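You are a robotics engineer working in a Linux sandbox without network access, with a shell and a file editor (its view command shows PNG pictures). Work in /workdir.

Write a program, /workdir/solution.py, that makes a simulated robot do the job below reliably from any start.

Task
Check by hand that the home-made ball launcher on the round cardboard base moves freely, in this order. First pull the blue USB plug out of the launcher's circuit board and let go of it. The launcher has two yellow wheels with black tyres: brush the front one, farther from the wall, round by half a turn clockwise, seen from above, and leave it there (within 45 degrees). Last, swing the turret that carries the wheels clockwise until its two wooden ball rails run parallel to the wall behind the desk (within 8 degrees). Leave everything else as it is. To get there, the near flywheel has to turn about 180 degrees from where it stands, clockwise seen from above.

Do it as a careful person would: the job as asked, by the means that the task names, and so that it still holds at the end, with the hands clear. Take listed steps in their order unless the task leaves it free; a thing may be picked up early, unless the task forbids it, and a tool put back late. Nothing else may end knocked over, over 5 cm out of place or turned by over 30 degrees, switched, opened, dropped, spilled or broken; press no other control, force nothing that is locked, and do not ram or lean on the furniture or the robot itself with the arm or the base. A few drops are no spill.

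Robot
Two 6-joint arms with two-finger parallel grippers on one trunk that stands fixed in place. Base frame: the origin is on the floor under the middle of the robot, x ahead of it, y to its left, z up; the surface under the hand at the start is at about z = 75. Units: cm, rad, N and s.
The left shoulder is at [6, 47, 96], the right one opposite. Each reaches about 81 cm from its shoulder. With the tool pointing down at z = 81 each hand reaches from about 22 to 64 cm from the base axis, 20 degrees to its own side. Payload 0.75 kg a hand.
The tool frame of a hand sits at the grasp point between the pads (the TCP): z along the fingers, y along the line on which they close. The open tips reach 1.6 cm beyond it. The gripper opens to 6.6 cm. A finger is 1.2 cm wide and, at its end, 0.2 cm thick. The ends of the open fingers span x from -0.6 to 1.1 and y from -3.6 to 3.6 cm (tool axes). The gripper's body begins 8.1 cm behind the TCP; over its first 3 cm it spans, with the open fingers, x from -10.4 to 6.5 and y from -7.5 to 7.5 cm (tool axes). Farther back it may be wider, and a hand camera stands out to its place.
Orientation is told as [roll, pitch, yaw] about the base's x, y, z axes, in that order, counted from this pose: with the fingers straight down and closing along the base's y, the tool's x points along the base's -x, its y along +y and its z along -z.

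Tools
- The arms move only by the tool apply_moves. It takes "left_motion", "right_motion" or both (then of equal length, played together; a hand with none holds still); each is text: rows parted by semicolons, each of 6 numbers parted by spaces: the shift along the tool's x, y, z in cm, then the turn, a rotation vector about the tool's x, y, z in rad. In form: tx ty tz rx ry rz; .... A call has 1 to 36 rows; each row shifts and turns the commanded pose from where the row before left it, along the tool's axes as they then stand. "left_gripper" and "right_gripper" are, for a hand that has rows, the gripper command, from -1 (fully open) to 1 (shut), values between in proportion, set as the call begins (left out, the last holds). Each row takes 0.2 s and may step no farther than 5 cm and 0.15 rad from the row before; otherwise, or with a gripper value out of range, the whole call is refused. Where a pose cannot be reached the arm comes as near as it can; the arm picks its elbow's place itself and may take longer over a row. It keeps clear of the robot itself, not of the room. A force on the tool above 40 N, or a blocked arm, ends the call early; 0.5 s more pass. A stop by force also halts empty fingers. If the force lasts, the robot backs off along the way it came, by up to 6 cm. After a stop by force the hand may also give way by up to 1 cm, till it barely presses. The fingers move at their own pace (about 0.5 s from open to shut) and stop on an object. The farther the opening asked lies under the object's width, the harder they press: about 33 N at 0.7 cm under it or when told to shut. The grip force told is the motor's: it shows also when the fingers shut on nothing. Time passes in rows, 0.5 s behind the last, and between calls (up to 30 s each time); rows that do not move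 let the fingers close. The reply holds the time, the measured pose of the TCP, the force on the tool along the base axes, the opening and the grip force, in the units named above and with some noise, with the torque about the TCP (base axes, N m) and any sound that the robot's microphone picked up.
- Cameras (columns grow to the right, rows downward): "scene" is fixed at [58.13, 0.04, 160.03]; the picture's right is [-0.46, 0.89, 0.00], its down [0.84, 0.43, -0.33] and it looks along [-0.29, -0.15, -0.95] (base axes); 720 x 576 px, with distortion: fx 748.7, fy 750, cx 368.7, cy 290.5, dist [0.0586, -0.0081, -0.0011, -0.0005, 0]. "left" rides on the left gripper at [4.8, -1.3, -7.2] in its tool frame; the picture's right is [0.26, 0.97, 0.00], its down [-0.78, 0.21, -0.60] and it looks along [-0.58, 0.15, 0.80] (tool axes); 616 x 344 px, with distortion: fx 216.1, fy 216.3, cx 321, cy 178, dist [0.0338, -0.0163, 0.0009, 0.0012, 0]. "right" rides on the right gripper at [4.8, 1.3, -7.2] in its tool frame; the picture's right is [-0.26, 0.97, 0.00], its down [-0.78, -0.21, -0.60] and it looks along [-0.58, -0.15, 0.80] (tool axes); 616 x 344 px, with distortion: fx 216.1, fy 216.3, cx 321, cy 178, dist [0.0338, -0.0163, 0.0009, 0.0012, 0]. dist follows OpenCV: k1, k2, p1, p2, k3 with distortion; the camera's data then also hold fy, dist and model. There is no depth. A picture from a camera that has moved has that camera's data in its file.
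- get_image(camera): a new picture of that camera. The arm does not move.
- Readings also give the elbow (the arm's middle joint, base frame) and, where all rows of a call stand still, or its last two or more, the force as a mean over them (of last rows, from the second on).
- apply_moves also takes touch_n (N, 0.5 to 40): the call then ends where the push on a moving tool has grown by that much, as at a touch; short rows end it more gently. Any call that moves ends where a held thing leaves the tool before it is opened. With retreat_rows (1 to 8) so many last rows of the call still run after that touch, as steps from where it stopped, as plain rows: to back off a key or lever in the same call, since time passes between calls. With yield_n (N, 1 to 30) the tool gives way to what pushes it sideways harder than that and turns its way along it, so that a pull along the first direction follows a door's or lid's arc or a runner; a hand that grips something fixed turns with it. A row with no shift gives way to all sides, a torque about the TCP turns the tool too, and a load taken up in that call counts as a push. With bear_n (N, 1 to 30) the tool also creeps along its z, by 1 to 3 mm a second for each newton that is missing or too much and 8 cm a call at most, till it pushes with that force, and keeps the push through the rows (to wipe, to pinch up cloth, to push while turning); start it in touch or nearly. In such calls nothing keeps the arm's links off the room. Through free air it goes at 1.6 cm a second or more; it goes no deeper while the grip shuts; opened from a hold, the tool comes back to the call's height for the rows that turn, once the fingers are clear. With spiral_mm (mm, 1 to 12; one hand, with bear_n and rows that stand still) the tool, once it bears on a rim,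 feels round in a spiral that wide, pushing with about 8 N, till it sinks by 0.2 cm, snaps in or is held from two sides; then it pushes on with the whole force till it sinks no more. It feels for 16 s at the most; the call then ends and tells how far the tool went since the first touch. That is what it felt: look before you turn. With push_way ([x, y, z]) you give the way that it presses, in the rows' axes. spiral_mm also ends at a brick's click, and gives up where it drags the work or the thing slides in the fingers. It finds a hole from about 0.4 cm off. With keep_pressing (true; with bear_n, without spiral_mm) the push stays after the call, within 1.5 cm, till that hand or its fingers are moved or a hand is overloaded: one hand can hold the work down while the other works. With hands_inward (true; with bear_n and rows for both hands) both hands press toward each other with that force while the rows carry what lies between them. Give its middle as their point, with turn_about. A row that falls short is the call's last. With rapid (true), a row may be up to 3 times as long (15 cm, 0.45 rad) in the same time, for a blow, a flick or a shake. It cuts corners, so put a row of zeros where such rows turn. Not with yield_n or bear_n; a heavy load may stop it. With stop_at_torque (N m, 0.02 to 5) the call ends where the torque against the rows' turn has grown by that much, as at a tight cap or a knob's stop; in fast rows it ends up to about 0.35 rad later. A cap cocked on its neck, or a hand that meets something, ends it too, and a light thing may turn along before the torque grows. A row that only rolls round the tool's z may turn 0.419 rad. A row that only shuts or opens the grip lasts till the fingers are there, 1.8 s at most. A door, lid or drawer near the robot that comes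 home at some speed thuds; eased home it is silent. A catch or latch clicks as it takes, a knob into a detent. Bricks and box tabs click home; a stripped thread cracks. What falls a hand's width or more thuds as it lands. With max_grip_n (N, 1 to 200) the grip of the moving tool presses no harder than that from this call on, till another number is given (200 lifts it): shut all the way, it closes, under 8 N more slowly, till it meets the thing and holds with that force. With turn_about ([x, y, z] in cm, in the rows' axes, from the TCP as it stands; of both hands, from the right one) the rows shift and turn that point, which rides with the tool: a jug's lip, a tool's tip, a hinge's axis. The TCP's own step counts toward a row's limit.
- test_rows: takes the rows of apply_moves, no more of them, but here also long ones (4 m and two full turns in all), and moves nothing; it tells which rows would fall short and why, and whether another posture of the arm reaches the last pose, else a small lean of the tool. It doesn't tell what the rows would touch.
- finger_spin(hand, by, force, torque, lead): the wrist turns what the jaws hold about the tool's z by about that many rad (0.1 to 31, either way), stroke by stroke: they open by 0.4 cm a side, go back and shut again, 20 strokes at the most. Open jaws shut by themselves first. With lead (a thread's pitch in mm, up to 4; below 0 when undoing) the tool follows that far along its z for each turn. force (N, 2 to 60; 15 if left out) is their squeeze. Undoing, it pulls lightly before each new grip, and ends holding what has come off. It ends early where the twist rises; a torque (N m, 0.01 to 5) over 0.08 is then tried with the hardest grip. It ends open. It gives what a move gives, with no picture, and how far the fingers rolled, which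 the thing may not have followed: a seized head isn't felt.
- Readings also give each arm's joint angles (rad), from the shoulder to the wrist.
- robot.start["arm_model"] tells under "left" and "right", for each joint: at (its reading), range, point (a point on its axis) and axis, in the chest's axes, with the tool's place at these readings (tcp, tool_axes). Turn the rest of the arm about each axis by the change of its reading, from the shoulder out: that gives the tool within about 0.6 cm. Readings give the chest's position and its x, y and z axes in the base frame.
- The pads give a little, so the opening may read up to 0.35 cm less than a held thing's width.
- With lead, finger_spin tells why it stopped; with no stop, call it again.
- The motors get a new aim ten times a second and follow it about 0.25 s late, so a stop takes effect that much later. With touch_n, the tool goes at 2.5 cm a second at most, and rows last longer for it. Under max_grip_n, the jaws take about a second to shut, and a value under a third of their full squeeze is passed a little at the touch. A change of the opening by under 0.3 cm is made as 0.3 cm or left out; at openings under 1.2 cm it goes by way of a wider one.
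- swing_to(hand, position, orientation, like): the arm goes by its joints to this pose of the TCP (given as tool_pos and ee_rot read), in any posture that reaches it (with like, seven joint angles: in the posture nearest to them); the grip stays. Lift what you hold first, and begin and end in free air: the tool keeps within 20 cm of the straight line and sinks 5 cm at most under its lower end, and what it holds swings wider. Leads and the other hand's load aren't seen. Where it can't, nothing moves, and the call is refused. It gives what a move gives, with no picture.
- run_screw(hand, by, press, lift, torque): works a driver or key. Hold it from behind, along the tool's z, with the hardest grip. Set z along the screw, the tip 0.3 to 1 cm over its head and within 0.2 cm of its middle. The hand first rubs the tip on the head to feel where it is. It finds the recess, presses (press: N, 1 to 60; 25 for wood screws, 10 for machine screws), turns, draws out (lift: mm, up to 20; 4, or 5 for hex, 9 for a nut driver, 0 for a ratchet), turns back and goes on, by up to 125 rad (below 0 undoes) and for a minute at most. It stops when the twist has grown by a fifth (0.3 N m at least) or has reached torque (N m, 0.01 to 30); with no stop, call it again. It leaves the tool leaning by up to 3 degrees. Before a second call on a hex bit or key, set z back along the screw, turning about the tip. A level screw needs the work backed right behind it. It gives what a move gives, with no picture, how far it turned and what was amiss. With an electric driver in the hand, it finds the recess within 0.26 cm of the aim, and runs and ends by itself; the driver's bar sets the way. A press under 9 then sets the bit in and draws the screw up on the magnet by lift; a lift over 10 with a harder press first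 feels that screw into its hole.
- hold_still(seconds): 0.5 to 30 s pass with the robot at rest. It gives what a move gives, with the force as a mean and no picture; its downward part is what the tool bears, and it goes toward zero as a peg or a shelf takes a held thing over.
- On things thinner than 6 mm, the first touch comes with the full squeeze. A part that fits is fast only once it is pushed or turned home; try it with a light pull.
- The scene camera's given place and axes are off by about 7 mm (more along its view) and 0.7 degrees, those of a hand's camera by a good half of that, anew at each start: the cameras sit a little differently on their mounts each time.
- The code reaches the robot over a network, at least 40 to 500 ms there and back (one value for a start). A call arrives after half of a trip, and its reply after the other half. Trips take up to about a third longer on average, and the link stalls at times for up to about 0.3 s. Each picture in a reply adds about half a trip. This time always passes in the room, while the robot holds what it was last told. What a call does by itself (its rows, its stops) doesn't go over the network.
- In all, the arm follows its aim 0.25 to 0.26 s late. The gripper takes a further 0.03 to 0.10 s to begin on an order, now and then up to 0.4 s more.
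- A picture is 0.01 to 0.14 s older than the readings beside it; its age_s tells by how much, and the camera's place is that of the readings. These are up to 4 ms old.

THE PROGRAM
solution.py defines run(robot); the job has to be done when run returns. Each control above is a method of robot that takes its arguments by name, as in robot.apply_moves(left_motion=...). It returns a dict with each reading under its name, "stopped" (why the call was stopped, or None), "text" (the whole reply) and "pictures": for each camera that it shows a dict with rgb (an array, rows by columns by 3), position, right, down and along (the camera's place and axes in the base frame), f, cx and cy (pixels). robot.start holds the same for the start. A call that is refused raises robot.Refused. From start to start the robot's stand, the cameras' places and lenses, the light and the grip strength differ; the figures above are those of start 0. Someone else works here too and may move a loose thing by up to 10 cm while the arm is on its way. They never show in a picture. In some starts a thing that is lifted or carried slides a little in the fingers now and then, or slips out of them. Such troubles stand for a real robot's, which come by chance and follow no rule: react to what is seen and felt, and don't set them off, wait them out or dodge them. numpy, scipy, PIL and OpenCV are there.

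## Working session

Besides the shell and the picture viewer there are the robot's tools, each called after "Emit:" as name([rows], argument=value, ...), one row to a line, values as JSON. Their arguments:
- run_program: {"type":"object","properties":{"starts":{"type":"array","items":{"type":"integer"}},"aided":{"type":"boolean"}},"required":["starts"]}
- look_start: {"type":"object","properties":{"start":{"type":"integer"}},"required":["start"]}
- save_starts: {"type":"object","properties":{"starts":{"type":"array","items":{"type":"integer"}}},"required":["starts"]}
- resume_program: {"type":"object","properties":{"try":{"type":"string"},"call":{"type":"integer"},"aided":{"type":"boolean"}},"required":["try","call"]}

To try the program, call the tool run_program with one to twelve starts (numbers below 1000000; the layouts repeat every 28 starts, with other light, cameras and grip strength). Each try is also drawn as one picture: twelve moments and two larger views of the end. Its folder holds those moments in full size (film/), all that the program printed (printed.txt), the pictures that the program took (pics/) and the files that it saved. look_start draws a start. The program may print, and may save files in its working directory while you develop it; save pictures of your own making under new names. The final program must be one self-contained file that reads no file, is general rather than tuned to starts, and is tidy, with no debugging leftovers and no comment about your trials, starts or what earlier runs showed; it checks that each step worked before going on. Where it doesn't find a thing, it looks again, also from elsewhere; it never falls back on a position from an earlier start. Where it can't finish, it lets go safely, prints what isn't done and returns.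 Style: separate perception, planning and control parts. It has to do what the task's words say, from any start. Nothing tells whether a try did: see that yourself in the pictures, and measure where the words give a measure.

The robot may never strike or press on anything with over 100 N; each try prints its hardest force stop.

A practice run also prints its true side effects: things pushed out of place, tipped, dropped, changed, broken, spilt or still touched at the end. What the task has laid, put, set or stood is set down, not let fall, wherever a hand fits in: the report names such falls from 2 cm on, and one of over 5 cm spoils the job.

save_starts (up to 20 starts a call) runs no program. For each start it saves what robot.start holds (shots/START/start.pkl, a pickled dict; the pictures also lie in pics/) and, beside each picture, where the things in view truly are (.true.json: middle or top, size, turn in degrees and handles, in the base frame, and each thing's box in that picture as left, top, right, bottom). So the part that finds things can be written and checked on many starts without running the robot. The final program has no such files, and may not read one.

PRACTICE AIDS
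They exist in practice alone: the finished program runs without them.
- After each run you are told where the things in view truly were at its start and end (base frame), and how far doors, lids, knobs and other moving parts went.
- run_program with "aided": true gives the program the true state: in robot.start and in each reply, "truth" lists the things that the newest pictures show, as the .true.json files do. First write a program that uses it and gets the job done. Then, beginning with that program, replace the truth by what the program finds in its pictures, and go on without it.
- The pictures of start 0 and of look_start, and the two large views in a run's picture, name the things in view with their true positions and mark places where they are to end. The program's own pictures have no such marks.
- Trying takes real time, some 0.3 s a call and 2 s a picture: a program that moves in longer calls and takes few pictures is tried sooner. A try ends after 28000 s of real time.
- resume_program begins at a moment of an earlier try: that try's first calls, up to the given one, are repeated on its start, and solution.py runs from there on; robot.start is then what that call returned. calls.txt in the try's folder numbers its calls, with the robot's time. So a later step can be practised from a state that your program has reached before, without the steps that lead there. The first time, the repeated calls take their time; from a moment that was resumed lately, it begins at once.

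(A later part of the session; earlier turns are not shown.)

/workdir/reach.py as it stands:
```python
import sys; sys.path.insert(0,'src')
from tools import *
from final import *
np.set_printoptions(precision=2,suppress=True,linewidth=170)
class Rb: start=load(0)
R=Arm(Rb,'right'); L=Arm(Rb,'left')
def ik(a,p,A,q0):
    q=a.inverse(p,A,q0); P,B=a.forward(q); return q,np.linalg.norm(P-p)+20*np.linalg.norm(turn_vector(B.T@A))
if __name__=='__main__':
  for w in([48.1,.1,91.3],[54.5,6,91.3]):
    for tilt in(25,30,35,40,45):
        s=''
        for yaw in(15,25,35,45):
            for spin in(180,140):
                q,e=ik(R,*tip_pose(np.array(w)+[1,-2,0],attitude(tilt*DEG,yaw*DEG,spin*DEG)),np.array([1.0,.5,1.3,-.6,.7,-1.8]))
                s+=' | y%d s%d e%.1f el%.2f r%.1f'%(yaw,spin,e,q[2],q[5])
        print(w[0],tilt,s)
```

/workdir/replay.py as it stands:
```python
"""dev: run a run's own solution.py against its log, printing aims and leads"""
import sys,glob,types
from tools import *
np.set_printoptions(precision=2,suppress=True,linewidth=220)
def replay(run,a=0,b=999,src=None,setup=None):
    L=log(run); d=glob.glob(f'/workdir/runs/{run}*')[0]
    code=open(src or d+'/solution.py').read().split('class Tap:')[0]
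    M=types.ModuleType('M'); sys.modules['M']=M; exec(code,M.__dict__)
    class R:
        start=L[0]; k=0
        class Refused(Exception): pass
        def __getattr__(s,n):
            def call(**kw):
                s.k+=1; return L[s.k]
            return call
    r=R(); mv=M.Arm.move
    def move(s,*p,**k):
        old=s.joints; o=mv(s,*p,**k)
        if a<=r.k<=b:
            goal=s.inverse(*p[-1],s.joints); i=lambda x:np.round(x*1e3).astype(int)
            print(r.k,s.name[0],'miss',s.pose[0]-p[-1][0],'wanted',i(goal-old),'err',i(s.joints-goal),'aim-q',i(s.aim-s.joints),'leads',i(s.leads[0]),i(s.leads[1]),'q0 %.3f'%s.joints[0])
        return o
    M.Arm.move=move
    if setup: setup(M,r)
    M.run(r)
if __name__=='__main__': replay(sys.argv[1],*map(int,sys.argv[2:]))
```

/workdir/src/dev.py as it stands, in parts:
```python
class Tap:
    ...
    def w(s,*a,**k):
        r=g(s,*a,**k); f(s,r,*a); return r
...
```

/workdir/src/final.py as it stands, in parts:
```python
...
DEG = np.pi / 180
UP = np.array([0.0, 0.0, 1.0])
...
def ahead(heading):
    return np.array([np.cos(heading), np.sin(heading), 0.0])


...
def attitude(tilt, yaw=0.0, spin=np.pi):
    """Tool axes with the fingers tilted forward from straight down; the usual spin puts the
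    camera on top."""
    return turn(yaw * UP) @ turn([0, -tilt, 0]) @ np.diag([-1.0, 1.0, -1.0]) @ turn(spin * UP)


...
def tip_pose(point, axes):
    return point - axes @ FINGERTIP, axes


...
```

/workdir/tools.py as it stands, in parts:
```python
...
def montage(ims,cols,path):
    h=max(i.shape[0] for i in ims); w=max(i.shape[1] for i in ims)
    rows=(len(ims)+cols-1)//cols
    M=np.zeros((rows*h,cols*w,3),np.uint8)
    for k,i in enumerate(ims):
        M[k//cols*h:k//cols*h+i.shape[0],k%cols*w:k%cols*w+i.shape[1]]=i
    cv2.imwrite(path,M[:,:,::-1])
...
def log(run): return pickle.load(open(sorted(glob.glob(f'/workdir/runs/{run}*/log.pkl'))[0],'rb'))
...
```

View /workdir/runs/022_start5/film.png

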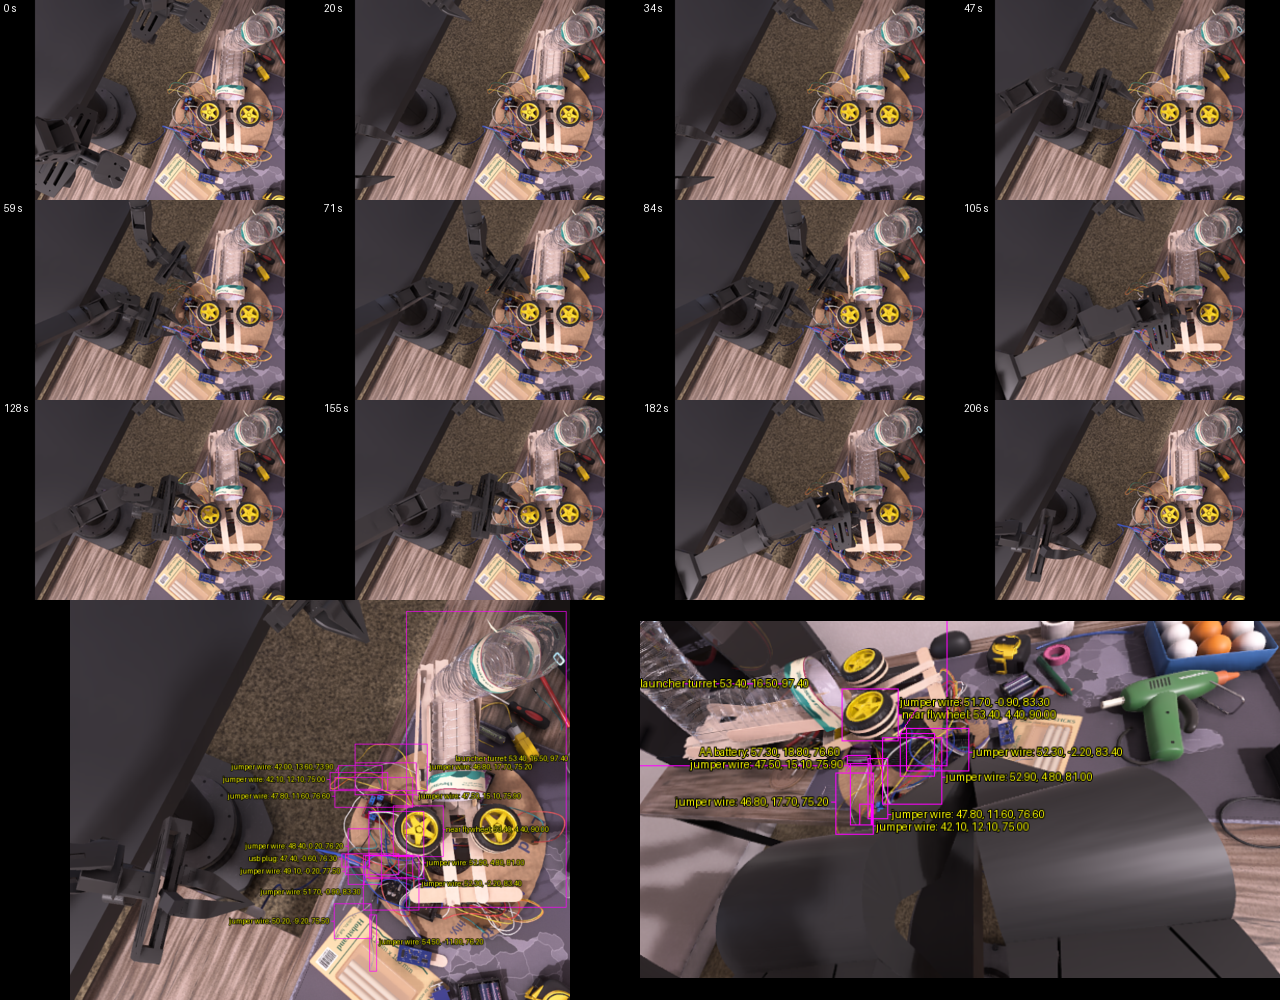

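```bash
cd /workdir; cat chk.py; python replay.py 022_start2 15 30 | cut -c1-240; python - <<'E'
from tools import *
L=log('022_start2'); M=log('022_start5')
ims=[L[24]['pictures']['right']['rgb'],M[24]['pictures']['right']['rgb'],M[45]['pictures']['right']['rgb'],M[53]['pictures']['right']['rgb'],L[14]['pictures']['left']['rgb'],M[14]['pictures']['left']['rgb']]
montage([np.array(i) for i in ims],2,'v/a.png')
for t in M[24]['truth']:
    if 'wire' not in t['name']: print({k:v for k,v in t.items() if k not in('box',)})
E
```

```text
"""dev: true tool pose at each hand picture of a run, from the landmark map"""
import sys; sys.path.insert(0,'src')
from tools import *
import sfm, final as F
from scipy.spatial.transform import Rotation as Rot
np.set_printoptions(precision=2,suppress=True,linewidth=170)
def truetool(run,s,sel=None,cams=('left','right')):
    L=log(run); last=L[0]; ms={'left':np.zeros(3),'right':np.zeros(3)}; out=[]
    for r in L:
        for n in r.get('notes',[]):
            if n[0]=='fit': ms[n[1]]=n[2]
    for k,r in enumerate(L):
        if 'time' in r and 'left_tool_pos' in r: last=r
        for c,p in (r.get('pictures') or {}).items():
            if c not in cams or k==0 or (sel and k not in sel): continue
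            t=sfm.locate(p,s)
            if t is None: print(k,c,None); continue
            A=Rot.from_euler('xyz',last[c+'_ee_rot']).as_matrix()@np.diag([-1.,1,-1])
            o=A.T@(np.array(p['position'])-last[c+'_tool_pos'])+ms[c]; Rc=A.T@camR(p).T
            At=t[1].T@Rc.T; Pt=t[0]-At@o
            print(k,c,'n',t[2],'read',np.array(last[c+'_tool_pos']),'true tcp',Pt,'tip',Pt+At@F.FINGERTIP,'z',At[:,2],'y',At[:,1])
            out.append((k,c,Pt,At))
    return out
if __name__=='__main__': truetool(sys.argv[1],int(sys.argv[2]))
15 l miss [ 0.02 -0.05  0.34] wanted [  47 -627  799 -408   35  465] err [ 0 -7 -3  5 -2  1] aim-q [ -4 -12   7 -11  -3   2] leads [ -5 -12 -10 -11  -5   2] [ 2 11  7  2  6 14] q0 0.946
17 r miss [ 0.03  0.07 -0.67] wanted [-191  776 -648 -345  -33  266] err [  1  15  -7  10   2 -15] aim-q [ -4  12  -3 -10   1   9] leads [ -4 -14  -3 -10  -5  -6] [ 3 12  8 -1  3  3] q0 1.121
19 r miss [ 0.01 -0.15 -0.28] wanted [ -90   54 -586  814   -1 -976] err [ 0  0  9 -6 -1 -1] aim-q [ -3  12 -12   5   4  -5] leads [ -3 -13 -12  -7  -5  -5] [ 3 12  3  5  4  3] q0 1.031
21 r miss [-0.04  0.03 -0.01] wanted [ 128  190  -22 -277  129  449] err [ 2  4 -4 -4  7 -3] aim-q [ 0  8 -8 -3 -3  6] leads [ -5 -15  -8  -3  -8  -4] [ 0  8  5  8 -3  6] q0 1.161
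23 r miss [ 0.01 -0.07 -1.37] wanted [-161  -28   98   28 -320 -138] err [ -2  21  -4  14   1 -10] aim-q [ -3 -13   9  -7 -10   6] leads [ -3 -15  -6 -10 -10   6] [ 1  8  9 -7 -4 11] q0 0.998
25 r miss [ 0.11  0.15 -0.95] wanted [ 185 -161  245 -156  224  385] err [ -3  19  -3  -1 -10   1] aim-q [  4 -34  12  -9   6  10] leads [ -2 -34  -4  -9  -5   6] [ 4 -1 12 -6  6 10] q0 1.180
27 r miss [0.02 0.03 0.56] wanted [ -37  187   76 -185 -102  307] err [  0 -12   6  -6  -1   4] aim-q [-2 12  6 -3 -4  6] leads [ -2 -28  -7  -3  -4   4] [ 4 12  6 -3  6  6] q0 1.143
28 r miss [ 0.05 -0.1   0.17] wanted [ 0 12 -6  6  1 -4] err [ 0 -2  1 -2  6 -3] aim-q [-2 14 -9 -2  0  7] leads [ -2 -27  -9  -3  -7   7] [ 4 14  5 -2  0  8] q0 1.143
30 r miss [-0.03  0.03 -0.23] wanted [ -27  114 -108  -18  -27    5] err [-1  3  0 -1 -6  7] aim-q [-1 11 -9 -1 -2 -1] leads [ -1 -28  -9  -1  -2  -1] [ 4 11  5 -1  3  4] q0 1.115
Could not turn the front wheel: the right hand was stopped (stopped in row 2 (right hand): the force on the tool passed its limit at 40 N (the readings are from after the stop); the commanded pose is now the measured one).
Could not turn the front wheel: the right hand was stopped (stopped in row 3 (right hand): the force on the tool passed its limit at 40 N (the readings are from after the stop); the commanded pose is now the measured one).
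Could not turn the front wheel: the right hand was stopped (stopped in row 4 (right hand): the force on the tool passed its limit at 40 N (the readings are from after the stop); the commanded pose is now the measured one).
Could not turn the front wheel: the right hand was stopped (stopped in row 2 (right hand): the force on the tool passed its limit at 40 N (the readings are from after the stop); the commanded pose is now the measured one).
Done: the plug is out, the wheel has turned by 165 degrees and the rails lie 1 degrees off the wall's line.
{'name': 'usb plug', 'centre': [50.3, -0.9, 76.7], 'size': [1.4, 1.2, 4.4], 'yaw': -90.0, 'tilt': 90, 'foot_top_z': [76.2, 77.3]}
{'name': 'near flywheel', 'centre': [53.1, 5.1, 90.0], 'moves': 'turns', 'axis': [0.0, 0.0, 1.0], 'pivot': [53.1, 5.1, 90.0], 'now': -0.0, 'shut_open': [0.0, 360.0]}
{'name': 'launcher turret', 'centre': [54.3, 17.1, 97.4], 'handles': [[55.7, -3.1, 88.1]], 'moves': 'turns', 'axis': [0.0, 0.0, 1.0], 'pivot': [59.6, 7.9, 84.8], 'now': 20.0, 'shut_open': [0.0, 30.0]}
{'name': 'far flywheel', 'centre': [63.0, 8.6, 90.2], 'moves': 'turns', 'axis': [0.0, 0.0, 1.0], 'pivot': [63.0, 8.6, 90.2], 'now': -0.0, 'shut_open': [0.0, 360.0]}
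{'name': 'sensor lead', 'centre': [57.9, -3.6, 77.9], 'corners': [[60.5, -7.8, 76.8], [60.2, 0.5, 78.6], [57.9, -0.3, 78.9], [57.0, -5.4, 77.3]], 'top_z': 78.9}
{'name': 'sensor lead', 'centre': [58.2, -3.6, 78.0], 'corners': [[60.7, -7.7, 76.8], [60.4, 0.5, 78.6], [57.8, -0.9, 79.0], [57.2, -5.4, 77.3]], 'top_z': 79.1}
{'name': 'sensor lead', 'centre': [58.4, -3.6, 78.0], 'corners': [[60.9, -7.7, 76.8], [60.6, 0.5, 78.6], [58.1, -1.0, 79.1], [57.0, -5.0, 77.6]], 'top_z': 79.2}
{'name': 'sensor lead', 'centre': [58.6, -3.6, 78.0], 'corners': [[61.1, -7.6, 76.7], [60.8, 0.5, 78.6], [58.3, -1.0, 79.1], [57.2, -5.0, 77.6]], 'top_z': 79.2}
{'name': 'ball launcher', 'centre': [60.0, 8.8, 79.9], 'size': [32.3, 31.8, 9.2], 'yaw': -92.0, 'tilt': 0, 'foot_top_z': [75.3, 84.5]}
```

View /workdir/v/a.png

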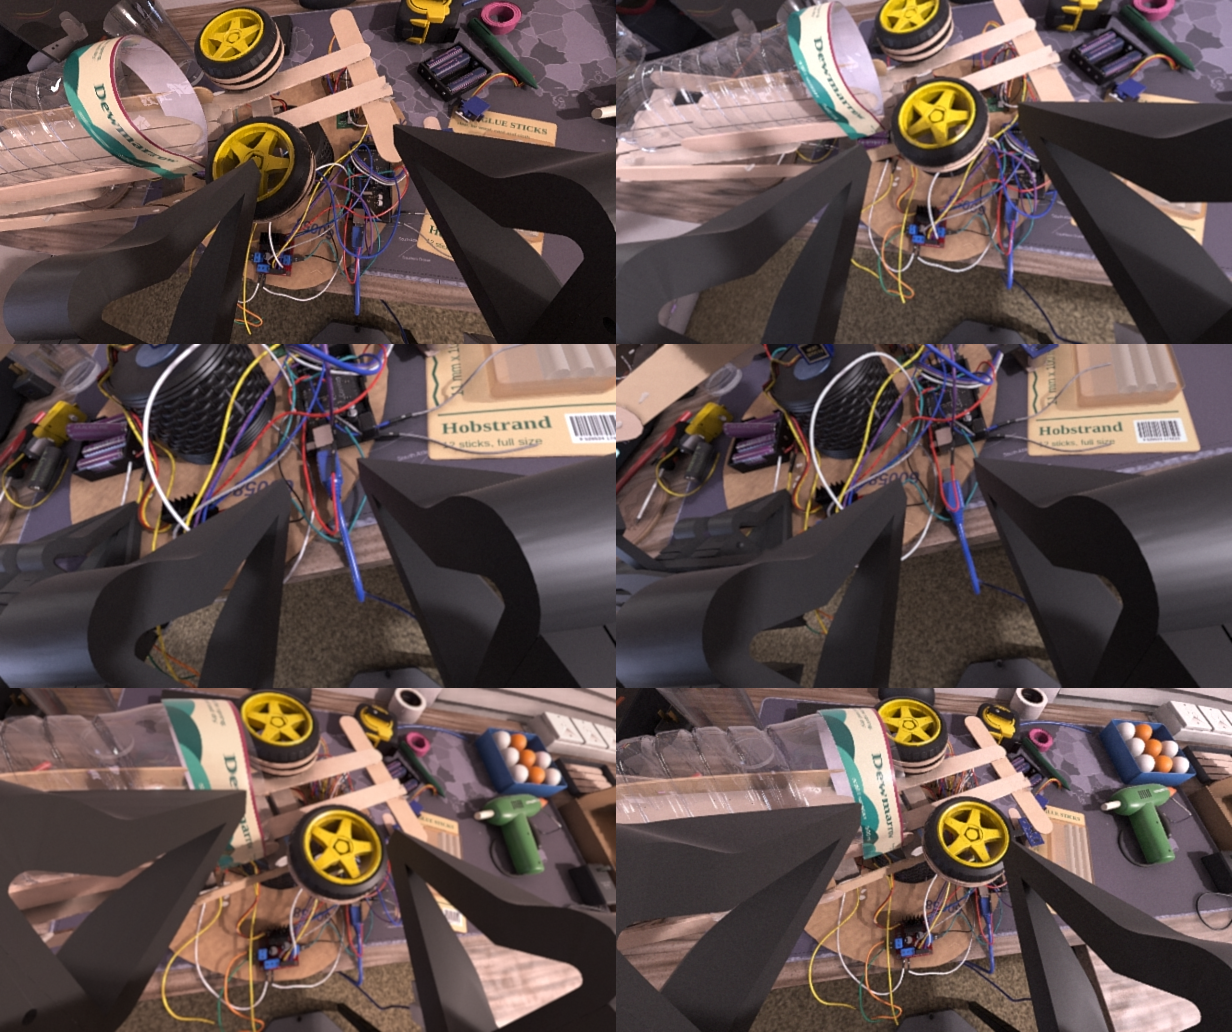

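```bash
cd /workdir; python replay.py 022_start1 58 100 | cut -c1-220; python - <<'E'
from tools import *
np.set_printoptions(precision=2,suppress=True,linewidth=200)
for run in('022_start1','022_start3','022_start5'):
    L=log(run)
    print(run,[ (k,round(r['right_joint angles'][3],2)) for k,r in enumerate(L) if 'right_motion' in r.get('args',{}) and r['right_joint angles'][3]<1.15])
E
```

```text
59 r miss [ 0.02  0.04 -0.15] wanted [-4 -2  0  0 -8  1] err [-1  2  0  3 -5  8] aim-q [  0 -34   0  -5  -4   2] leads [  0 -34   0 -10  -4  -4] [ 6  3  8 -2  5  2] q0 0.972
61 r miss [-0.02  0.02 -0.06] wanted [ -196   518 -1165  1122   695 -1350] err [ 1  1 -1 -1  0 -3] aim-q [-1  2  0 -1  5 -1] leads [ -1 -35   0  -9  -4  -1] [ 5  2  9 -1  5  3] q0 0.777
62 r miss [ 0.16 -0.13 -0.47] wanted [ -1 -49 135  -2 -87  12] err [ -1  33 -52  -5  33  -3] aim-q [  0 -68  61  -4 -37   6] leads [ -1 -68  26  -4 -37   0] [  5 -14  61   2 -12   6] q0 0.775
63 r miss [-0.15  0.01  0.06] wanted [  1 -33  52   5 -33   3] err [  1 -14  26   3 -12   4] aim-q [  5 -53  35  -1 -24   3] leads [ -1 -53  13  -5 -24  -1] [ 5 -7 35 -1 -5  3] q0 0.777
64 r miss [0.13 0.   0.5 ] wanted [ -1  -5  56  -5 -49   4] err [ -3  -2 -11   7   3  -4] aim-q [  2 -51  45 -13 -28   6] leads [  2 -51  18 -13 -28   0] [ 7 -6 45 -4 -7  6] q0 0.773
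66 r miss [-0.15 -0.08 -0.  ] wanted [   3 -118  226   -8 -106   17] err [  4 -13  25 -11 -15   6] aim-q [  3 -21  29   0 -12   0] leads [  2 -51  18 -13 -28   0] [ 7 -6 45 -4 -7  6] q0 0.780
67 r miss [-0.04 -0.02 -0.18] wanted [  0  -2 -63   4  64  -9] err [ 2  4 -3 -6  6  7] aim-q [  1 -55  22   2 -13  -7] leads [  2 -51  18 -13 -28   0] [ 7 -6 45 -4 -7  6] q0 0.782
68 r miss [-0.6  -0.37 -0.38] wanted [  192  -320   741 -1104  -479  1307] err [  3 -17  37  -8 -10   5] aim-q [  4 -34   8  -5   3   1] leads [  1 -34   0  -5 -23  -2] [4 3 8 0 3 1] q0 0.977
70 r miss [-0.04  0.13  0.22] wanted [ -201   526 -1180  1136   686 -1350] err [  1   4 -14   2   5   0] aim-q [ 0 -1 14 -2 -2 -3] leads [  0 -36  14  -6 -25  -3] [ 4 -1 15 -2 -2  1] q0 0.777
71 r miss [ 0.32  0.12 -0.45] wanted [ -1 -44 133  -5 -84   8] err [ -3  23 -28   3   1  -5] aim-q [  2 -59  44  -8 -26   6] leads [  2 -59  28  -8 -26   0] [  5 -13  44  -4  -2   6] q0 0.773
72 r miss [0.04 0.05 0.01] wanted [  3 -23  28  -3  -1   5] err [  1  -6  14  -4 -13   6] aim-q [  4 -53  30  -4 -13   1] leads [  2 -53  21  -4 -13  -3] [  4 -10  30  -1   5   1] q0 0.777
73 r miss [-0.14  0.09 -0.06] wanted [ -1 -12  65   2 -47   1] err [ 1 -1  3  4  0  0] aim-q [  1 -52  27  -6 -13   1] leads [  1 -52  20  -6 -13  -2] [ 3 -9 27 -6  5  1] q0 0.777
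75 r miss [-0.01 -0.18  0.12] wanted [   3 -103  198   -7  -93   15] err [-2 -4  1  3  6 -4] aim-q [  6 -31  35  -7 -17   6] leads [  1 -52  20  -6 -13  -2] [ 3 -9 27 -6  5  1] q0 0.778
76 r miss [-0.3  -0.22 -0.12] wanted [  0   2 -70   3  68  -8] err [ 2 -3  4 -3 17  1] aim-q [  1  -7  16  -2 -13  -4] leads [  1 -52  20  -6 -13  -2] [ 3 -9 27 -6  5  1] q0 0.780
77 r miss [-0.26 -0.49  0.29] wanted [  194  -341   793 -1125  -534  1328] err [ -2 -21  24   3  -2  -7] aim-q [  5 -31   4  -9   7   8] leads [  1 -31   4  -9 -12   1] [ 5  1  8 -7  7  8] q0 0.972
79 r miss [-0.06 -0.07 -0.06] wanted [ -198   535 -1175  1128   682 -1342] err [  1  17 -35  -2  25   0] aim-q [  1 -16  38  -5 -18   1] leads [  1 -40  25  -8 -24   1] [  5 -16  38  -5 -18   8] q0 0.775
80 r miss [-0.02  0.01 -1.39] wanted [  -1  -59  157   -1 -106    9] err [  1  15  13  -1 -11   5] aim-q [  0 -55  25  -7 -13   3] leads [  0 -55  19  -8 -13  -1] [  4 -23  25  -5 -13   3] q0 0.775
81 r miss [ 0.18 -0.01  0.17] wanted [ -1 -15 -13   1  11  -5] err [ -1  19 -42  -1  22   3] aim-q [  2 -73  61  -4 -35  -4] leads [  0 -73  46  -7 -35  -4] [  4 -33  61  -4 -24   2] q0 0.773
82 r miss [-0.1  -0.09  0.25] wanted [  1 -37 121  -1 -82   4] err [  1 -19  30  -3 -15   0] aim-q [  4 -54  31  -5 -20   2] leads [  0 -54  31  -7 -20  -4] [  4 -23  31  -4 -16   2] q0 0.775
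84 r miss [ 0.08 -0.18 -0.17] wanted [  8 -91 174  -8 -81  19] err [-3  0  4 -1 -1  0] aim-q [  7 -37  36  -5 -17   1] leads [  0 -54  31  -7 -20  -4] [  4 -23  31  -4 -16   2] q0 0.782
85 r miss [-0.26  0.    0.25] wanted [  0   0 -67   4  66  -9] err [  2 -10  10   3   2  -6] aim-q [  2 -13  20  -7 -18   2] leads [  0 -54  31  -7 -20  -4] [  4 -23  31  -4 -16   2] q0 0.784
86 r miss [-0.34 -0.12  0.29] wanted [  188  -328   773 -1124  -510  1326] err [ -2 -21  23   2 -21  -3] aim-q [  6 -34   8  -9   5   5] leads [  1 -34   8  -9  -9  -3] [  6 -13  19  -5   5   5] q0 0.970
88 r miss [-0.02  0.05  0.96] wanted [ -195   519 -1144  1129   687 -1344] err [  0  13 -56   2  32  -6] aim-q [  1 -26  64  -7 -27   3] leads [  1 -40  47 -10 -27   3] [  6 -26  64  -7 -25   8] q0 0.775
89 r miss [-0.18 -0.18 -1.8 ] wanted [   0  -47  163   -4 -105   14] err [  0   3  47  -3 -24   0] aim-q [  0 -43  17  -8  -4   8] leads [  0 -43  17  -8 -14   3] [  6 -27  23  -6  -4   8] q0 0.775
90 r miss [ 0.01 -0.1  -0.34] wanted [  0  -3 -47   3  24   0] err [-2  9 -9  1  9  4] aim-q [  2 -52  26  -7 -13   4] leads [  0 -55  26  -8 -18   3] [  6 -52  28  -6 -13   8] q0 0.773
91 r miss [0.05 0.13 0.18] wanted [  2 -25  84  -4 -68   3] err [  0   9 -23   2  11   6] aim-q [  5 -64  51  -9 -29   2] leads [  0 -64  37  -9 -29   0] [  6 -56  51  -7 -19   2] q0 0.775
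93 r miss [-0.13 -0.21  0.01] wanted [   2 -107  203   -6  -96   15] err [ -1 -18  36  -1 -21  -1] aim-q [  7 -28  24  -7  -6   3] leads [  0 -64  37  -9 -29   0] [  6 -56  51  -7 -19   2] q0 0.778
94 r miss [-0.31 -0.16 -0.01] wanted [  0  -2 -64   4  65  -9] err [  2 -23  45  -3 -23   0] aim-q [  4 -33  -7  -4   4   0] leads [  0 -64  37  -9 -29   0] [  6 -56  51  -7 -19   2] q0 0.780
95 r miss [-0.72 -0.34  0.13] wanted [  193  -299   707 -1118  -453  1320] err [  1 -31  43  -4 -22   0] aim-q [  4 -34   8  -5   3   2] leads [  0 -41   8  -5 -18   0] [  4 -34  15  -5   3   2] q0 0.974
97 r miss [-0.21 -0.35  1.48] wanted [ -1  33 -48   7  23  -3] err [ -1 -35  15   4  -2  -2] aim-q [ 1  2 -7 -9  5  2] leads [  0 -23  -7  -9 -18   2] [ 4  2  8 -8  5  3] q0 0.972
99 r miss [0.13 0.31 0.14] wanted [-211   -3   -1  560 -159 -677] err [  0   3  -4  -4 -15   1] aim-q [ 0 -2 -4 -3 -2  1] leads [  0 -23  -4  -7  -2   1] [ 4  2 10 -3 12  2] q0 0.761
100 r miss [-0.08 -0.01  0.21] wanted [ -11   99  -10 -109  -58  118] err [ 0 -6  5  5 -3 -4] aim-q [  0   8  -8 -12   1   7] leads [  0 -20  -8 -12   1   3] [ 5  8  8 -6 14  7] q0 0.750
Done: the plug is out, the wheel has turned by 174 degrees and the rails lie 2 degrees off the wall's line.
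022_start1 [(61, 0.28), (62, 0.37), (63, 0.45), (64, 0.49), (65, 0.53), (66, 0.78), (67, 0.71), (70, 0.3), (71, 0.4), (72, 0.45), (73, 0.51), (74, 0.53), (75, 0.73), (76, 0.67), (79, 0.27), (80, 0.44), (81, 0.39), (82, 0.54), (83, 0.57), (84, 0.74), (85, 0.69), (88, 0.28), (89, 0.49), (90, 0.44), (91, 0.5), (92, 0.54), (93, 0.78), (94, 0.76)]
022_start3 [(61, 0.9), (62, 0.93), (63, 0.97), (64, 0.97), (65, 1.09), (66, 1.05), (69, 0.9), (70, 0.93), (71, 0.95), (72, 0.97), (73, 1.1), (74, 1.07), (77, 0.9), (78, 0.92), (79, 0.96), (80, 0.98), (81, 1.11), (82, 1.08), (85, 0.91), (86, 0.92), (87, 0.98), (88, 0.99), (89, 1.09), (90, 1.06), (93, 0.9), (94, 0.94), (95, 0.96), (96, 0.98), (97, 1.11), (98, 1.08)]
022_start5 [(19, 1.09), (21, 1.07), (48, 1.15), (63, 0.36), (64, 0.46), (65, 0.46), (66, 0.5), (67, 0.48), (71, 0.39), (72, 0.49), (73, 0.47), (74, 0.5), (75, 0.53), (76, 0.72), (77, 0.65), (80, 0.39), (81, 0.48), (82, 0.41), (86, 0.43), (87, 0.48), (88, 0.44), (89, 0.49), (90, 0.52), (91, 0.53), (92, 0.76), (93, 0.7), (96, 0.44), (97, 0.49), (98, 0.54), (99, 0.56), (100, 0.76), (101, 0.69), (104, 0.43), (105, 0.5), (106, 0.36), (110, 0.4), (111, 0.45), (112, 0.52), (113, 0.35), (117, 0.46), (118, 0.46), (119, 0.48), (120, 0.42), (121, 0.42)]
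```

```bash
cd /workdir; cat > e4.py <<'E'
from reach import *
for w in([48.1,.1,91.3],[53.1,.1,91.3],[53.1,5.1,91.3],[54.6,6.1,91.3]):
  for arm,az in((R,313),(L,313),(L,95)):
    s=''
    for tilt in(28,31,34,37):
        for yaw in(15,32):
            p=np.array(w)+2.35*ahead((az+19)*DEG)
            q0=np.array([1.0,.5,1.3,.6*arm.side,.7,1.8*arm.side])
            q,e=ik(arm,*tip_pose(p,attitude(tilt*DEG,-arm.side*yaw*DEG)),q0)
            q2,e2=ik(arm,*tip_pose(p+2.5*UP,attitude(tilt*DEG,-arm.side*yaw*DEG)),q)
            s+=' | t%d y%d e%.1f %.2f %.2f r%.1f'%(tilt,yaw,e+e2,q[2],q2[2],q[5])
    print(w[:2],arm.name[0],az,s)
print(L.model['range'],R.model['range'])
E
python e4.py
```

```text
[48.1, 0.1] r 313  | t28 y15 e0.0 0.83 0.75 r-2.4 | t28 y32 e0.0 0.95 0.88 r-2.8 | t31 y15 e0.0 0.92 0.85 r-2.4 | t31 y32 e0.0 1.04 0.98 r-2.8 | t34 y15 e0.0 0.99 0.94 r-2.3 | t34 y32 e0.0 1.11 1.06 r-2.7 | t37 y15 e0.0 1.06 1.01 r-2.3 | t37 y32 e0.0 1.19 1.14 r-2.7
[48.1, 0.1] l 313  | t28 y15 e27.9 1.30 1.26 r3.0 | t28 y32 e16.0 1.04 0.99 r3.0 | t31 y15 e27.3 1.35 1.31 r3.0 | t31 y32 e15.5 1.11 1.07 r3.0 | t34 y15 e26.7 1.40 1.36 r3.0 | t34 y32 e15.0 1.18 1.14 r3.0 | t37 y15 e26.1 1.44 1.41 r3.0 | t37 y32 e14.5 1.25 1.21 r3.0
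[48.1, 0.1] l 95  | t28 y15 e26.2 1.52 1.48 r3.0 | t28 y32 e14.9 1.32 1.28 r3.0 | t31 y15 e25.7 1.57 1.53 r3.0 | t31 y32 e14.4 1.38 1.34 r3.0 | t34 y15 e25.1 1.61 1.58 r3.0 | t34 y32 e14.0 1.44 1.40 r3.0 | t37 y15 e24.6 1.65 1.62 r3.0 | t37 y32 e13.5 1.49 1.46 r3.0
[53.1, 0.1] r 313  | t28 y15 e1.0 0.20 0.20 r-2.6 | t28 y32 e0.0 0.54 0.38 r-2.9 | t31 y15 e0.0 0.51 0.33 r-2.5 | t31 y32 e0.0 0.70 0.61 r-2.9 | t34 y15 e0.0 0.67 0.57 r-2.5 | t34 y32 e0.0 0.83 0.76 r-2.8 | t37 y15 e0.0 0.78 0.71 r-2.4 | t37 y32 e0.0 0.93 0.87 r-2.8
[53.1, 0.1] l 313  | t28 y15 e27.5 1.04 1.00 r3.0 | t28 y32 e14.9 0.70 0.63 r3.0 | t31 y15 e26.8 1.10 1.06 r3.0 | t31 y32 e14.3 0.80 0.74 r3.0 | t34 y15 e26.1 1.16 1.12 r3.0 | t34 y32 e13.7 0.89 0.84 r3.0 | t37 y15 e25.5 1.21 1.17 r3.0 | t37 y32 e13.2 0.97 0.93 r3.0
[53.1, 0.1] l 95  | t28 y15 e25.4 1.30 1.26 r3.0 | t28 y32 e13.3 1.07 1.01 r3.0 | t31 y15 e24.8 1.35 1.31 r3.0 | t31 y32 e12.9 1.14 1.09 r3.0 | t34 y15 e24.2 1.40 1.37 r3.0 | t34 y32 e12.4 1.21 1.17 r3.0 | t37 y15 e23.7 1.45 1.41 r3.0 | t37 y32 e11.9 1.27 1.23 r3.0
[53.1, 5.1] r 313  | t28 y15 e8.4 0.20 0.20 r-2.5 | t28 y32 e6.0 0.20 0.20 r-2.9 | t31 y15 e6.6 0.20 0.20 r-2.5 | t31 y32 e3.9 0.20 0.20 r-2.8 | t34 y15 e4.8 0.20 0.20 r-2.5 | t34 y32 e1.8 0.20 0.20 r-2.8 | t37 y15 e3.1 0.20 0.20 r-2.5 | t37 y32 e0.2 0.43 0.20 r-2.8
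[53.1, 5.1] l 313  | t28 y15 e23.8 1.19 1.15 r3.0 | t28 y32 e11.4 0.95 0.90 r3.0 | t31 y15 e23.2 1.25 1.21 r3.0 | t31 y32 e10.9 1.04 0.99 r3.0 | t34 y15 e22.6 1.31 1.27 r3.0 | t34 y32 e10.4 1.12 1.07 r3.0 | t37 y15 e22.1 1.36 1.32 r3.0 | t37 y32 e10.0 1.18 1.14 r3.0
[53.1, 5.1] l 95  | t28 y15 e22.0 1.43 1.39 r3.0 | t28 y32 e10.1 1.26 1.21 r3.0 | t31 y15 e21.5 1.48 1.44 r3.0 | t31 y32 e9.7 1.32 1.28 r3.0 | t34 y15 e21.0 1.53 1.49 r3.0 | t34 y32 e9.3 1.38 1.34 r3.0 | t37 y15 e20.5 1.58 1.54 r3.0 | t37 y32 e8.9 1.44 1.40 r3.0
[54.6, 6.1] r 313  | t28 y15 e11.8 0.20 0.20 r-2.5 | t28 y32 e9.5 0.20 0.20 r-2.9 | t31 y15 e10.0 0.20 0.20 r-2.5 | t31 y32 e7.4 0.20 0.20 r-2.9 | t34 y15 e8.3 0.20 0.20 r-2.5 | t34 y32 e5.3 0.20 0.20 r-2.8 | t37 y15 e6.6 0.20 0.20 r-2.5 | t37 y32 e3.3 0.20 0.20 r-2.8
[54.6, 6.1] l 313  | t28 y15 e22.9 1.14 1.09 r3.0 | t28 y32 e10.3 0.90 0.83 r3.0 | t31 y15 e22.3 1.20 1.16 r3.0 | t31 y32 e9.9 0.99 0.93 r3.0 | t34 y15 e21.8 1.26 1.22 r3.0 | t34 y32 e9.4 1.07 1.02 r3.0 | t37 y15 e21.2 1.31 1.28 r3.0 | t37 y32 e8.9 1.14 1.10 r3.0
[54.6, 6.1] l 95  | t28 y15 e21.1 1.38 1.34 r3.0 | t28 y32 e9.0 1.21 1.16 r3.0 | t31 y15 e20.6 1.44 1.40 r3.0 | t31 y32 e8.6 1.28 1.24 r3.0 | t34 y15 e20.1 1.49 1.45 r3.0 | t34 y32 e8.2 1.34 1.30 r3.0 | t37 y15 e19.6 1.54 1.50 r3.0 | t37 y32 e7.8 1.40 1.37 r3.0
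[[-3.05  3.05]
 [-1.82  1.22]
 [ 0.    0.  ]
 [ 0.03  3.11]
 [-3.05  3.05]
 [-1.83  2.2 ]
 [-3.05  3.05]] [[-3.05  3.05]
 [-1.82  1.22]
 [ 0.    0.  ]
 [ 0.03  3.11]
 [-3.05  3.05]
 [-1.83  2.2 ]
 [-3.05  3.05]]
```

```bash
cd /workdir; sed -i 's/q0=np.array(\[1.0,.5,1.3,.6\*arm.side,.7,1.8\*arm.side\])/q0=np.array([1.0,.5,1.3,-.6,.7,-1.8])/; /^print(L.model/d' e4.py; python e4.py
```

```text
[48.1, 0.1] r 313  | t28 y15 e0.0 0.83 0.75 r-2.4 | t28 y32 e0.0 0.95 0.88 r-2.8 | t31 y15 e0.0 0.92 0.85 r-2.4 | t31 y32 e0.0 1.04 0.98 r-2.8 | t34 y15 e0.0 0.99 0.94 r-2.3 | t34 y32 e0.0 1.11 1.06 r-2.7 | t37 y15 e0.0 1.06 1.01 r-2.3 | t37 y32 e0.0 1.19 1.14 r-2.7
[48.1, 0.1] l 313  | t28 y15 e0.0 0.64 0.52 r-2.4 | t28 y32 e0.0 0.80 0.72 r-2.8 | t31 y15 e0.0 0.75 0.67 r-2.4 | t31 y32 e0.0 0.90 0.84 r-2.7 | t34 y15 e0.0 0.85 0.78 r-2.3 | t34 y32 e0.0 1.00 0.94 r-2.7 | t37 y15 e0.0 0.93 0.87 r-2.3 | t37 y32 e0.0 1.08 1.03 r-2.7
[48.1, 0.1] l 95  | t28 y15 e0.0 1.07 1.02 r-2.4 | t28 y32 e0.0 1.17 1.12 r-2.7 | t31 y15 e0.0 1.14 1.09 r-2.3 | t31 y32 e0.0 1.24 1.19 r-2.7 | t34 y15 e0.0 1.20 1.15 r-2.2 | t34 y32 e0.0 1.30 1.26 r-2.7 | t37 y15 e0.0 1.26 1.21 r-2.2 | t37 y32 e0.0 1.37 1.32 r-2.6
[53.1, 0.1] r 313  | t28 y15 e1.0 0.20 0.20 r-2.6 | t28 y32 e0.0 0.54 0.38 r-2.9 | t31 y15 e0.0 0.51 0.33 r-2.5 | t31 y32 e0.0 0.70 0.61 r-2.9 | t34 y15 e0.0 0.67 0.57 r-2.5 | t34 y32 e0.0 0.83 0.76 r-2.8 | t37 y15 e0.0 0.78 0.71 r-2.4 | t37 y32 e0.0 0.93 0.87 r-2.8
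[53.1, 0.1] l 313  | t28 y15 e3.9 0.20 0.20 r-2.6 | t28 y32 e1.7 0.20 0.20 r-2.9 | t31 y15 e2.1 0.20 0.20 r-2.5 | t31 y32 e0.1 0.46 0.20 r-2.9 | t34 y15 e0.4 0.35 0.20 r-2.5 | t34 y32 e0.0 0.65 0.55 r-2.8 | t37 y15 e0.0 0.57 0.44 r-2.4 | t37 y32 e0.0 0.78 0.71 r-2.8
[53.1, 0.1] l 95  | t28 y15 e0.0 0.79 0.71 r-2.5 | t28 y32 e0.0 0.91 0.84 r-2.8 | t31 y15 e0.0 0.89 0.82 r-2.4 | t31 y32 e0.0 1.00 0.94 r-2.8 | t34 y15 e0.0 0.97 0.91 r-2.4 | t34 y32 e0.0 1.08 1.03 r-2.8 | t37 y15 e0.0 1.04 0.99 r-2.3 | t37 y32 e0.0 1.16 1.11 r-2.7
[53.1, 5.1] r 313  | t28 y15 e8.4 0.20 0.20 r-2.5 | t28 y32 e6.0 0.20 0.20 r-2.9 | t31 y15 e6.6 0.20 0.20 r-2.5 | t31 y32 e3.9 0.20 0.20 r-2.8 | t34 y15 e4.8 0.20 0.20 r-2.5 | t34 y32 e1.8 0.20 0.20 r-2.8 | t37 y15 e3.1 0.20 0.20 r-2.5 | t37 y32 e0.2 0.43 0.20 r-2.8
[53.1, 5.1] l 313  | t28 y15 e0.0 0.70 0.61 r-2.6 | t28 y32 e0.0 0.82 0.74 r-2.9 | t31 y15 e0.0 0.81 0.74 r-2.5 | t31 y32 e0.0 0.92 0.86 r-2.9 | t34 y15 e0.0 0.91 0.85 r-2.5 | t34 y32 e0.0 1.01 0.96 r-2.9 | t37 y15 e0.0 0.99 0.94 r-2.4 | t37 y32 e0.0 1.10 1.05 r-2.8
[53.1, 5.1] l 95  | t28 y15 e0.0 1.11 1.06 r-2.5 | t28 y32 e0.0 1.18 1.13 r-2.9 | t31 y15 e0.0 1.18 1.13 r-2.4 | t31 y32 e0.0 1.25 1.20 r-2.9 | t34 y15 e0.0 1.24 1.20 r-2.4 | t34 y32 e0.0 1.32 1.27 r-2.9 | t37 y15 e0.0 1.30 1.26 r-2.3 | t37 y32 e0.0 1.38 1.34 r-2.8
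[54.6, 6.1] r 313  | t28 y15 e11.8 0.20 0.20 r-2.5 | t28 y32 e9.5 0.20 0.20 r-2.9 | t31 y15 e10.0 0.20 0.20 r-2.5 | t31 y32 e7.4 0.20 0.20 r-2.9 | t34 y15 e8.3 0.20 0.20 r-2.5 | t34 y32 e5.3 0.20 0.20 r-2.8 | t37 y15 e6.6 0.20 0.20 r-2.5 | t37 y32 e3.3 0.20 0.20 r-2.8
[54.6, 6.1] l 313  | t28 y15 e0.0 0.65 0.55 r-2.6 | t28 y32 e0.0 0.77 0.68 r-3.0 | t31 y15 e0.0 0.78 0.70 r-2.5 | t31 y32 e0.0 0.88 0.81 r-2.9 | t34 y15 e0.0 0.88 0.81 r-2.5 | t34 y32 e0.0 0.98 0.92 r-2.9 | t37 y15 e0.0 0.96 0.91 r-2.4 | t37 y32 e0.0 1.06 1.01 r-2.9
[54.6, 6.1] l 95  | t28 y15 e0.0 1.08 1.03 r-2.5 | t28 y32 e0.0 1.15 1.09 r-3.0 | t31 y15 e0.0 1.16 1.10 r-2.5 | t31 y32 e0.0 1.22 1.17 r-2.9 | t34 y15 e0.0 1.22 1.17 r-2.4 | t34 y32 e0.0 1.29 1.25 r-2.9 | t37 y15 e0.0 1.28 1.24 r-2.4 | t37 y32 e0.0 1.36 1.31 r-2.9
```

```bash
cd /workdir; python - <<'E'
from tools import *
np.set_printoptions(precision=2,suppress=True,linewidth=200)
for run,a,b in(('022_start5',47,51),('022_start2',46,50),('022_start1',45,49)):
    L=log(run); print(run)
    A,B=L[a]['truth'],L[b]['truth']
    print(len(A),len(B))
    for s,t in zip(A,B):
        if s!=t: print(s['name'],s.get('centre'),t.get('centre'),s.get('yaw'),t.get('yaw'),s.get('now'),t.get('now'))
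    for k in range(a,b+1): print(k,L[k]['left_tool_pos'],L[k]['left_ft_force'],L[k]['right_tool_pos'],L[k]['right_ft_force'])
L=log('022_start5')
for t in L[47]['truth']:
    if 'wire' in t['name']: print(t['centre'],t['corners'],t['top_z'])
E
```

```text
022_start5
16 16
usb plug [50.3, -0.9, 76.7] [47.4, -0.6, 76.3] -90.0 -89.0 None None
near flywheel [53.1, 5.1, 90.0] [53.4, 4.4, 90.0] None None -0.0 -3.2
launcher turret [54.3, 17.1, 97.4] [53.4, 16.5, 97.4] None None 20.0 26.1
jumper wire [49.2, 0.0, 77.6] [47.5, 15.1, 75.8] None None None None
jumper wire [48.4, 0.1, 76.3] [49.1, -0.2, 77.5] None None None None
jumper wire [47.5, 15.1, 75.8] [48.4, 0.2, 76.2] None None None None
jumper wire [48.6, 3.1, 75.8] [47.9, 11.6, 76.6] None None None None
jumper wire [47.9, 11.5, 76.6] [46.8, 17.7, 75.2] None None None None
jumper wire [46.8, 17.7, 75.2] [48.6, 3.2, 75.8] None None None None
jumper wire [51.5, -0.7, 83.3] [51.8, -1.0, 83.3] None None None None
jumper wire [52.0, -1.9, 83.2] [52.3, -2.3, 83.4] None None None None
jumper wire [52.9, 4.8, 81.0] [57.3, 18.8, 76.6] None -92.0 None None
AA battery [57.4, 18.8, 76.6] [52.9, 4.8, 81.0] -92.0 None None None
jumper wire [50.2, -9.2, 75.5] [42.1, 12.4, 74.8] None None None None
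jumper wire [42.2, 12.3, 74.9] [42.0, 13.7, 73.9] None None None None
jumper wire [42.0, 13.5, 74.0] [58.8, 18.8, 76.6] None 88.0 None None
47 [49.23, 15.17, 75.79] [1.6, -1.2, 32.1] [49.72, -1.65, 76.87] [-10.8, -16.9, 8.7]
48 [49.23, 15.19, 75.78] [0.8, -1.3, 32.4] [49.79, -1.65, 76.84] [-13.0, -19.8, 8.6]
49 [49.23, 15.2, 75.79] [1.6, -1.4, 31.6] [47.05, -1.55, 76.53] [10.1, 20.2, -12.4]
50 [49.23, 15.21, 75.79] [2.3, -1.0, 32.2] [46.96, -1.56, 76.6] [9.9, 16.0, -11.7]
51 [49.23, 15.21, 75.79] [1.7, -0.8, 31.5] [47.0, -1.55, 79.56] [11.5, 18.3, -11.1]
022_start2
16 16
usb plug [50.3, -0.9, 76.7] [47.4, -1.3, 76.3] -90.0 -92.0 None None
near flywheel [53.1, 5.0, 90.0] [52.8, 4.9, 90.0] None None -3.5 -3.4
launcher turret [54.3, 17.1, 97.4] [54.2, 16.9, 97.4] None None 20.3 20.2
jumper wire [49.2, 0.0, 77.6] [48.8, -0.4, 77.5] None None None None
jumper wire [48.5, 0.1, 76.3] [47.4, 15.0, 75.8] None None None None
jumper wire [47.5, 15.1, 75.8] [48.1, 0.1, 76.2] None None None None
jumper wire [48.6, 3.1, 75.8] [47.7, 11.5, 76.6] None None None None
jumper wire [47.9, 11.5, 76.6] [47.1, 18.4, 75.4] None None None None
jumper wire [46.9, 17.8, 75.3] [48.3, 3.1, 75.8] None None None None
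jumper wire [51.5, -0.7, 83.3] [51.1, -0.7, 83.3] None None None None
jumper wire [52.0, -2.0, 83.2] [51.6, -2.0, 83.2] None None None None
AA battery [57.4, 18.8, 76.6] [57.3, 18.6, 76.6] -92.0 -93.0 None None
jumper wire [52.9, 4.8, 81.0] [58.8, 18.5, 76.6] None 87.0 None None
jumper wire [50.2, -9.2, 75.5] [42.0, 12.6, 74.8] None None None None
jumper wire [42.2, 12.5, 74.8] [52.6, 4.7, 81.0] None None None None
jumper wire [42.0, 13.7, 74.0] [41.9, 13.8, 73.9] None None None None
46 [49.89, 14.66, 76.35] [-0.9, 0.9, 31.2] [48.12, 0.1, 76.9] [11.1, 20.4, -9.3]
47 [49.9, 14.67, 76.36] [-0.5, 0.5, 30.1] [48.04, 0.02, 76.82] [10.1, 19.1, -3.0]
48 [49.91, 14.67, 76.36] [-0.3, 1.7, 29.4] [45.63, -0.17, 76.61] [11.4, 16.3, -2.4]
49 [49.91, 14.68, 76.35] [0.1, 0.1, 30.8] [45.27, -0.15, 76.58] [7.9, 17.4, -10.9]
50 [49.92, 14.68, 76.35] [0.2, 1.3, 31.0] [44.96, -0.4, 78.98] [10.3, 18.2, -11.8]
022_start1
16 16
usb plug [50.3, -5.9, 76.7] [47.4, -5.5, 76.3] -90.0 -88.0 None None
near flywheel [53.1, 0.1, 90.0] [53.1, 0.1, 90.0] None None -0.0 0.1
launcher turret [54.3, 12.1, 97.4] [54.3, 12.1, 97.4] None None 20.0 19.9
jumper wire [49.2, -5.0, 77.6] [47.5, 10.1, 75.9] None None None None
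jumper wire [48.5, -4.9, 76.3] [49.1, -5.2, 77.5] None None None None
jumper wire [47.5, 10.1, 75.9] [48.3, -4.8, 76.2] None None None None
jumper wire [48.6, -1.9, 75.8] [47.3, 13.7, 75.3] None None None None
jumper wire [47.2, 13.5, 75.3] [47.9, 6.4, 76.6] None None None None
jumper wire [47.9, 6.5, 76.6] [48.6, -1.8, 75.8] None None None None
jumper wire [51.5, -5.7, 83.3] [51.4, -5.7, 83.3] None None None None
jumper wire [52.0, -6.9, 83.2] [51.9, -6.9, 83.2] None None None None
jumper wire [52.9, -0.2, 81.0] [52.8, -0.2, 81.0] None None None None
jumper wire [50.2, -14.2, 75.5] [42.3, 7.7, 74.6] None None None None
jumper wire [42.3, 7.7, 74.5] [58.9, 13.7, 76.6] None 88.0 None None
jumper wire [42.0, 8.6, 74.1] [42.0, 8.6, 74.0] None None None None
45 [51.65, 12.86, 76.71] [-0.9, 1.2, 31.6] [49.64, -6.03, 77.65] [-7.8, -9.2, 7.0]
46 [51.65, 12.87, 76.7] [-0.7, 1.2, 30.7] [49.68, -6.06, 77.64] [-6.2, -7.6, 6.0]
47 [51.66, 12.87, 76.71] [-0.8, -0.2, 29.6] [47.0, -5.89, 77.24] [9.1, 13.3, -11.9]
48 [51.66, 12.87, 76.71] [-0.3, 2.0, 29.5] [46.95, -5.89, 77.24] [1.1, 1.3, 0.2]
49 [51.67, 12.87, 76.71] [-0.6, 0.2, 29.9] [46.87, -5.94, 80.04] [9.3, 13.6, -11.4]
[49.2, 0.0, 77.6] [[54.3, 0.0, 77.7], [54.3, 0.0, 77.7], [45.7, -0.3, 77.3], [45.8, -0.6, 77.4]] 77.8
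[48.4, 0.1, 76.3] [[52.4, -2.4, 77.5], [47.4, 5.1, 76.2], [47.4, 5.1, 76.2], [48.8, -3.0, 76.0]] 77.5
[47.5, 15.1, 75.8] [[56.2, 16.0, 76.7], [56.2, 16.0, 76.7], [42.2, 12.7, 75.4], [43.9, 10.2, 76.3]] 76.7
[48.6, 3.1, 75.8] [[57.6, 3.8, 75.9], [44.0, 9.4, 76.3], [43.6, 3.7, 75.8], [53.3, 1.3, 75.8]] 76.3
[47.9, 11.5, 76.6] [[56.9, 12.9, 77.4], [56.9, 12.9, 77.4], [38.8, 11.0, 74.2], [38.8, 11.0, 74.2]] 77.4
[46.8, 17.7, 75.2] [[54.4, 15.1, 76.1], [42.5, 19.3, 74.3], [40.7, 15.7, 72.3], [54.4, 15.1, 76.1]] 76.4
[51.5, -0.7, 83.3] [[54.0, 4.0, 85.3], [54.0, 4.0, 85.3], [48.8, -1.9, 83.5], [50.3, -2.0, 84.6]] 85.4
[52.0, -1.9, 83.2] [[57.6, -4.4, 78.0], [54.9, 3.1, 85.6], [48.5, -0.6, 85.7], [50.8, -4.0, 81.8]] 86.5
[52.9, 4.8, 81.0] [[57.4, 0.9, 79.4], [46.4, 7.1, 77.4], [46.4, 7.1, 77.4], [57.4, 0.7, 77.4]] 82.9
[50.2, -9.2, 75.5] [[52.2, -5.9, 75.7], [52.2, -5.9, 75.7], [49.0, -12.8, 75.5], [49.0, -12.8, 75.5]] 75.7
[42.2, 12.3, 74.9] [[47.5, 12.0, 76.5], [46.6, 13.7, 76.3], [39.2, 13.0, 72.8], [38.7, 9.9, 73.6]] 76.6
[42.0, 13.5, 74.0] [[46.8, 12.0, 76.3], [44.7, 14.2, 75.8], [39.2, 14.0, 72.2], [40.0, 10.4, 72.3]] 76.3
```

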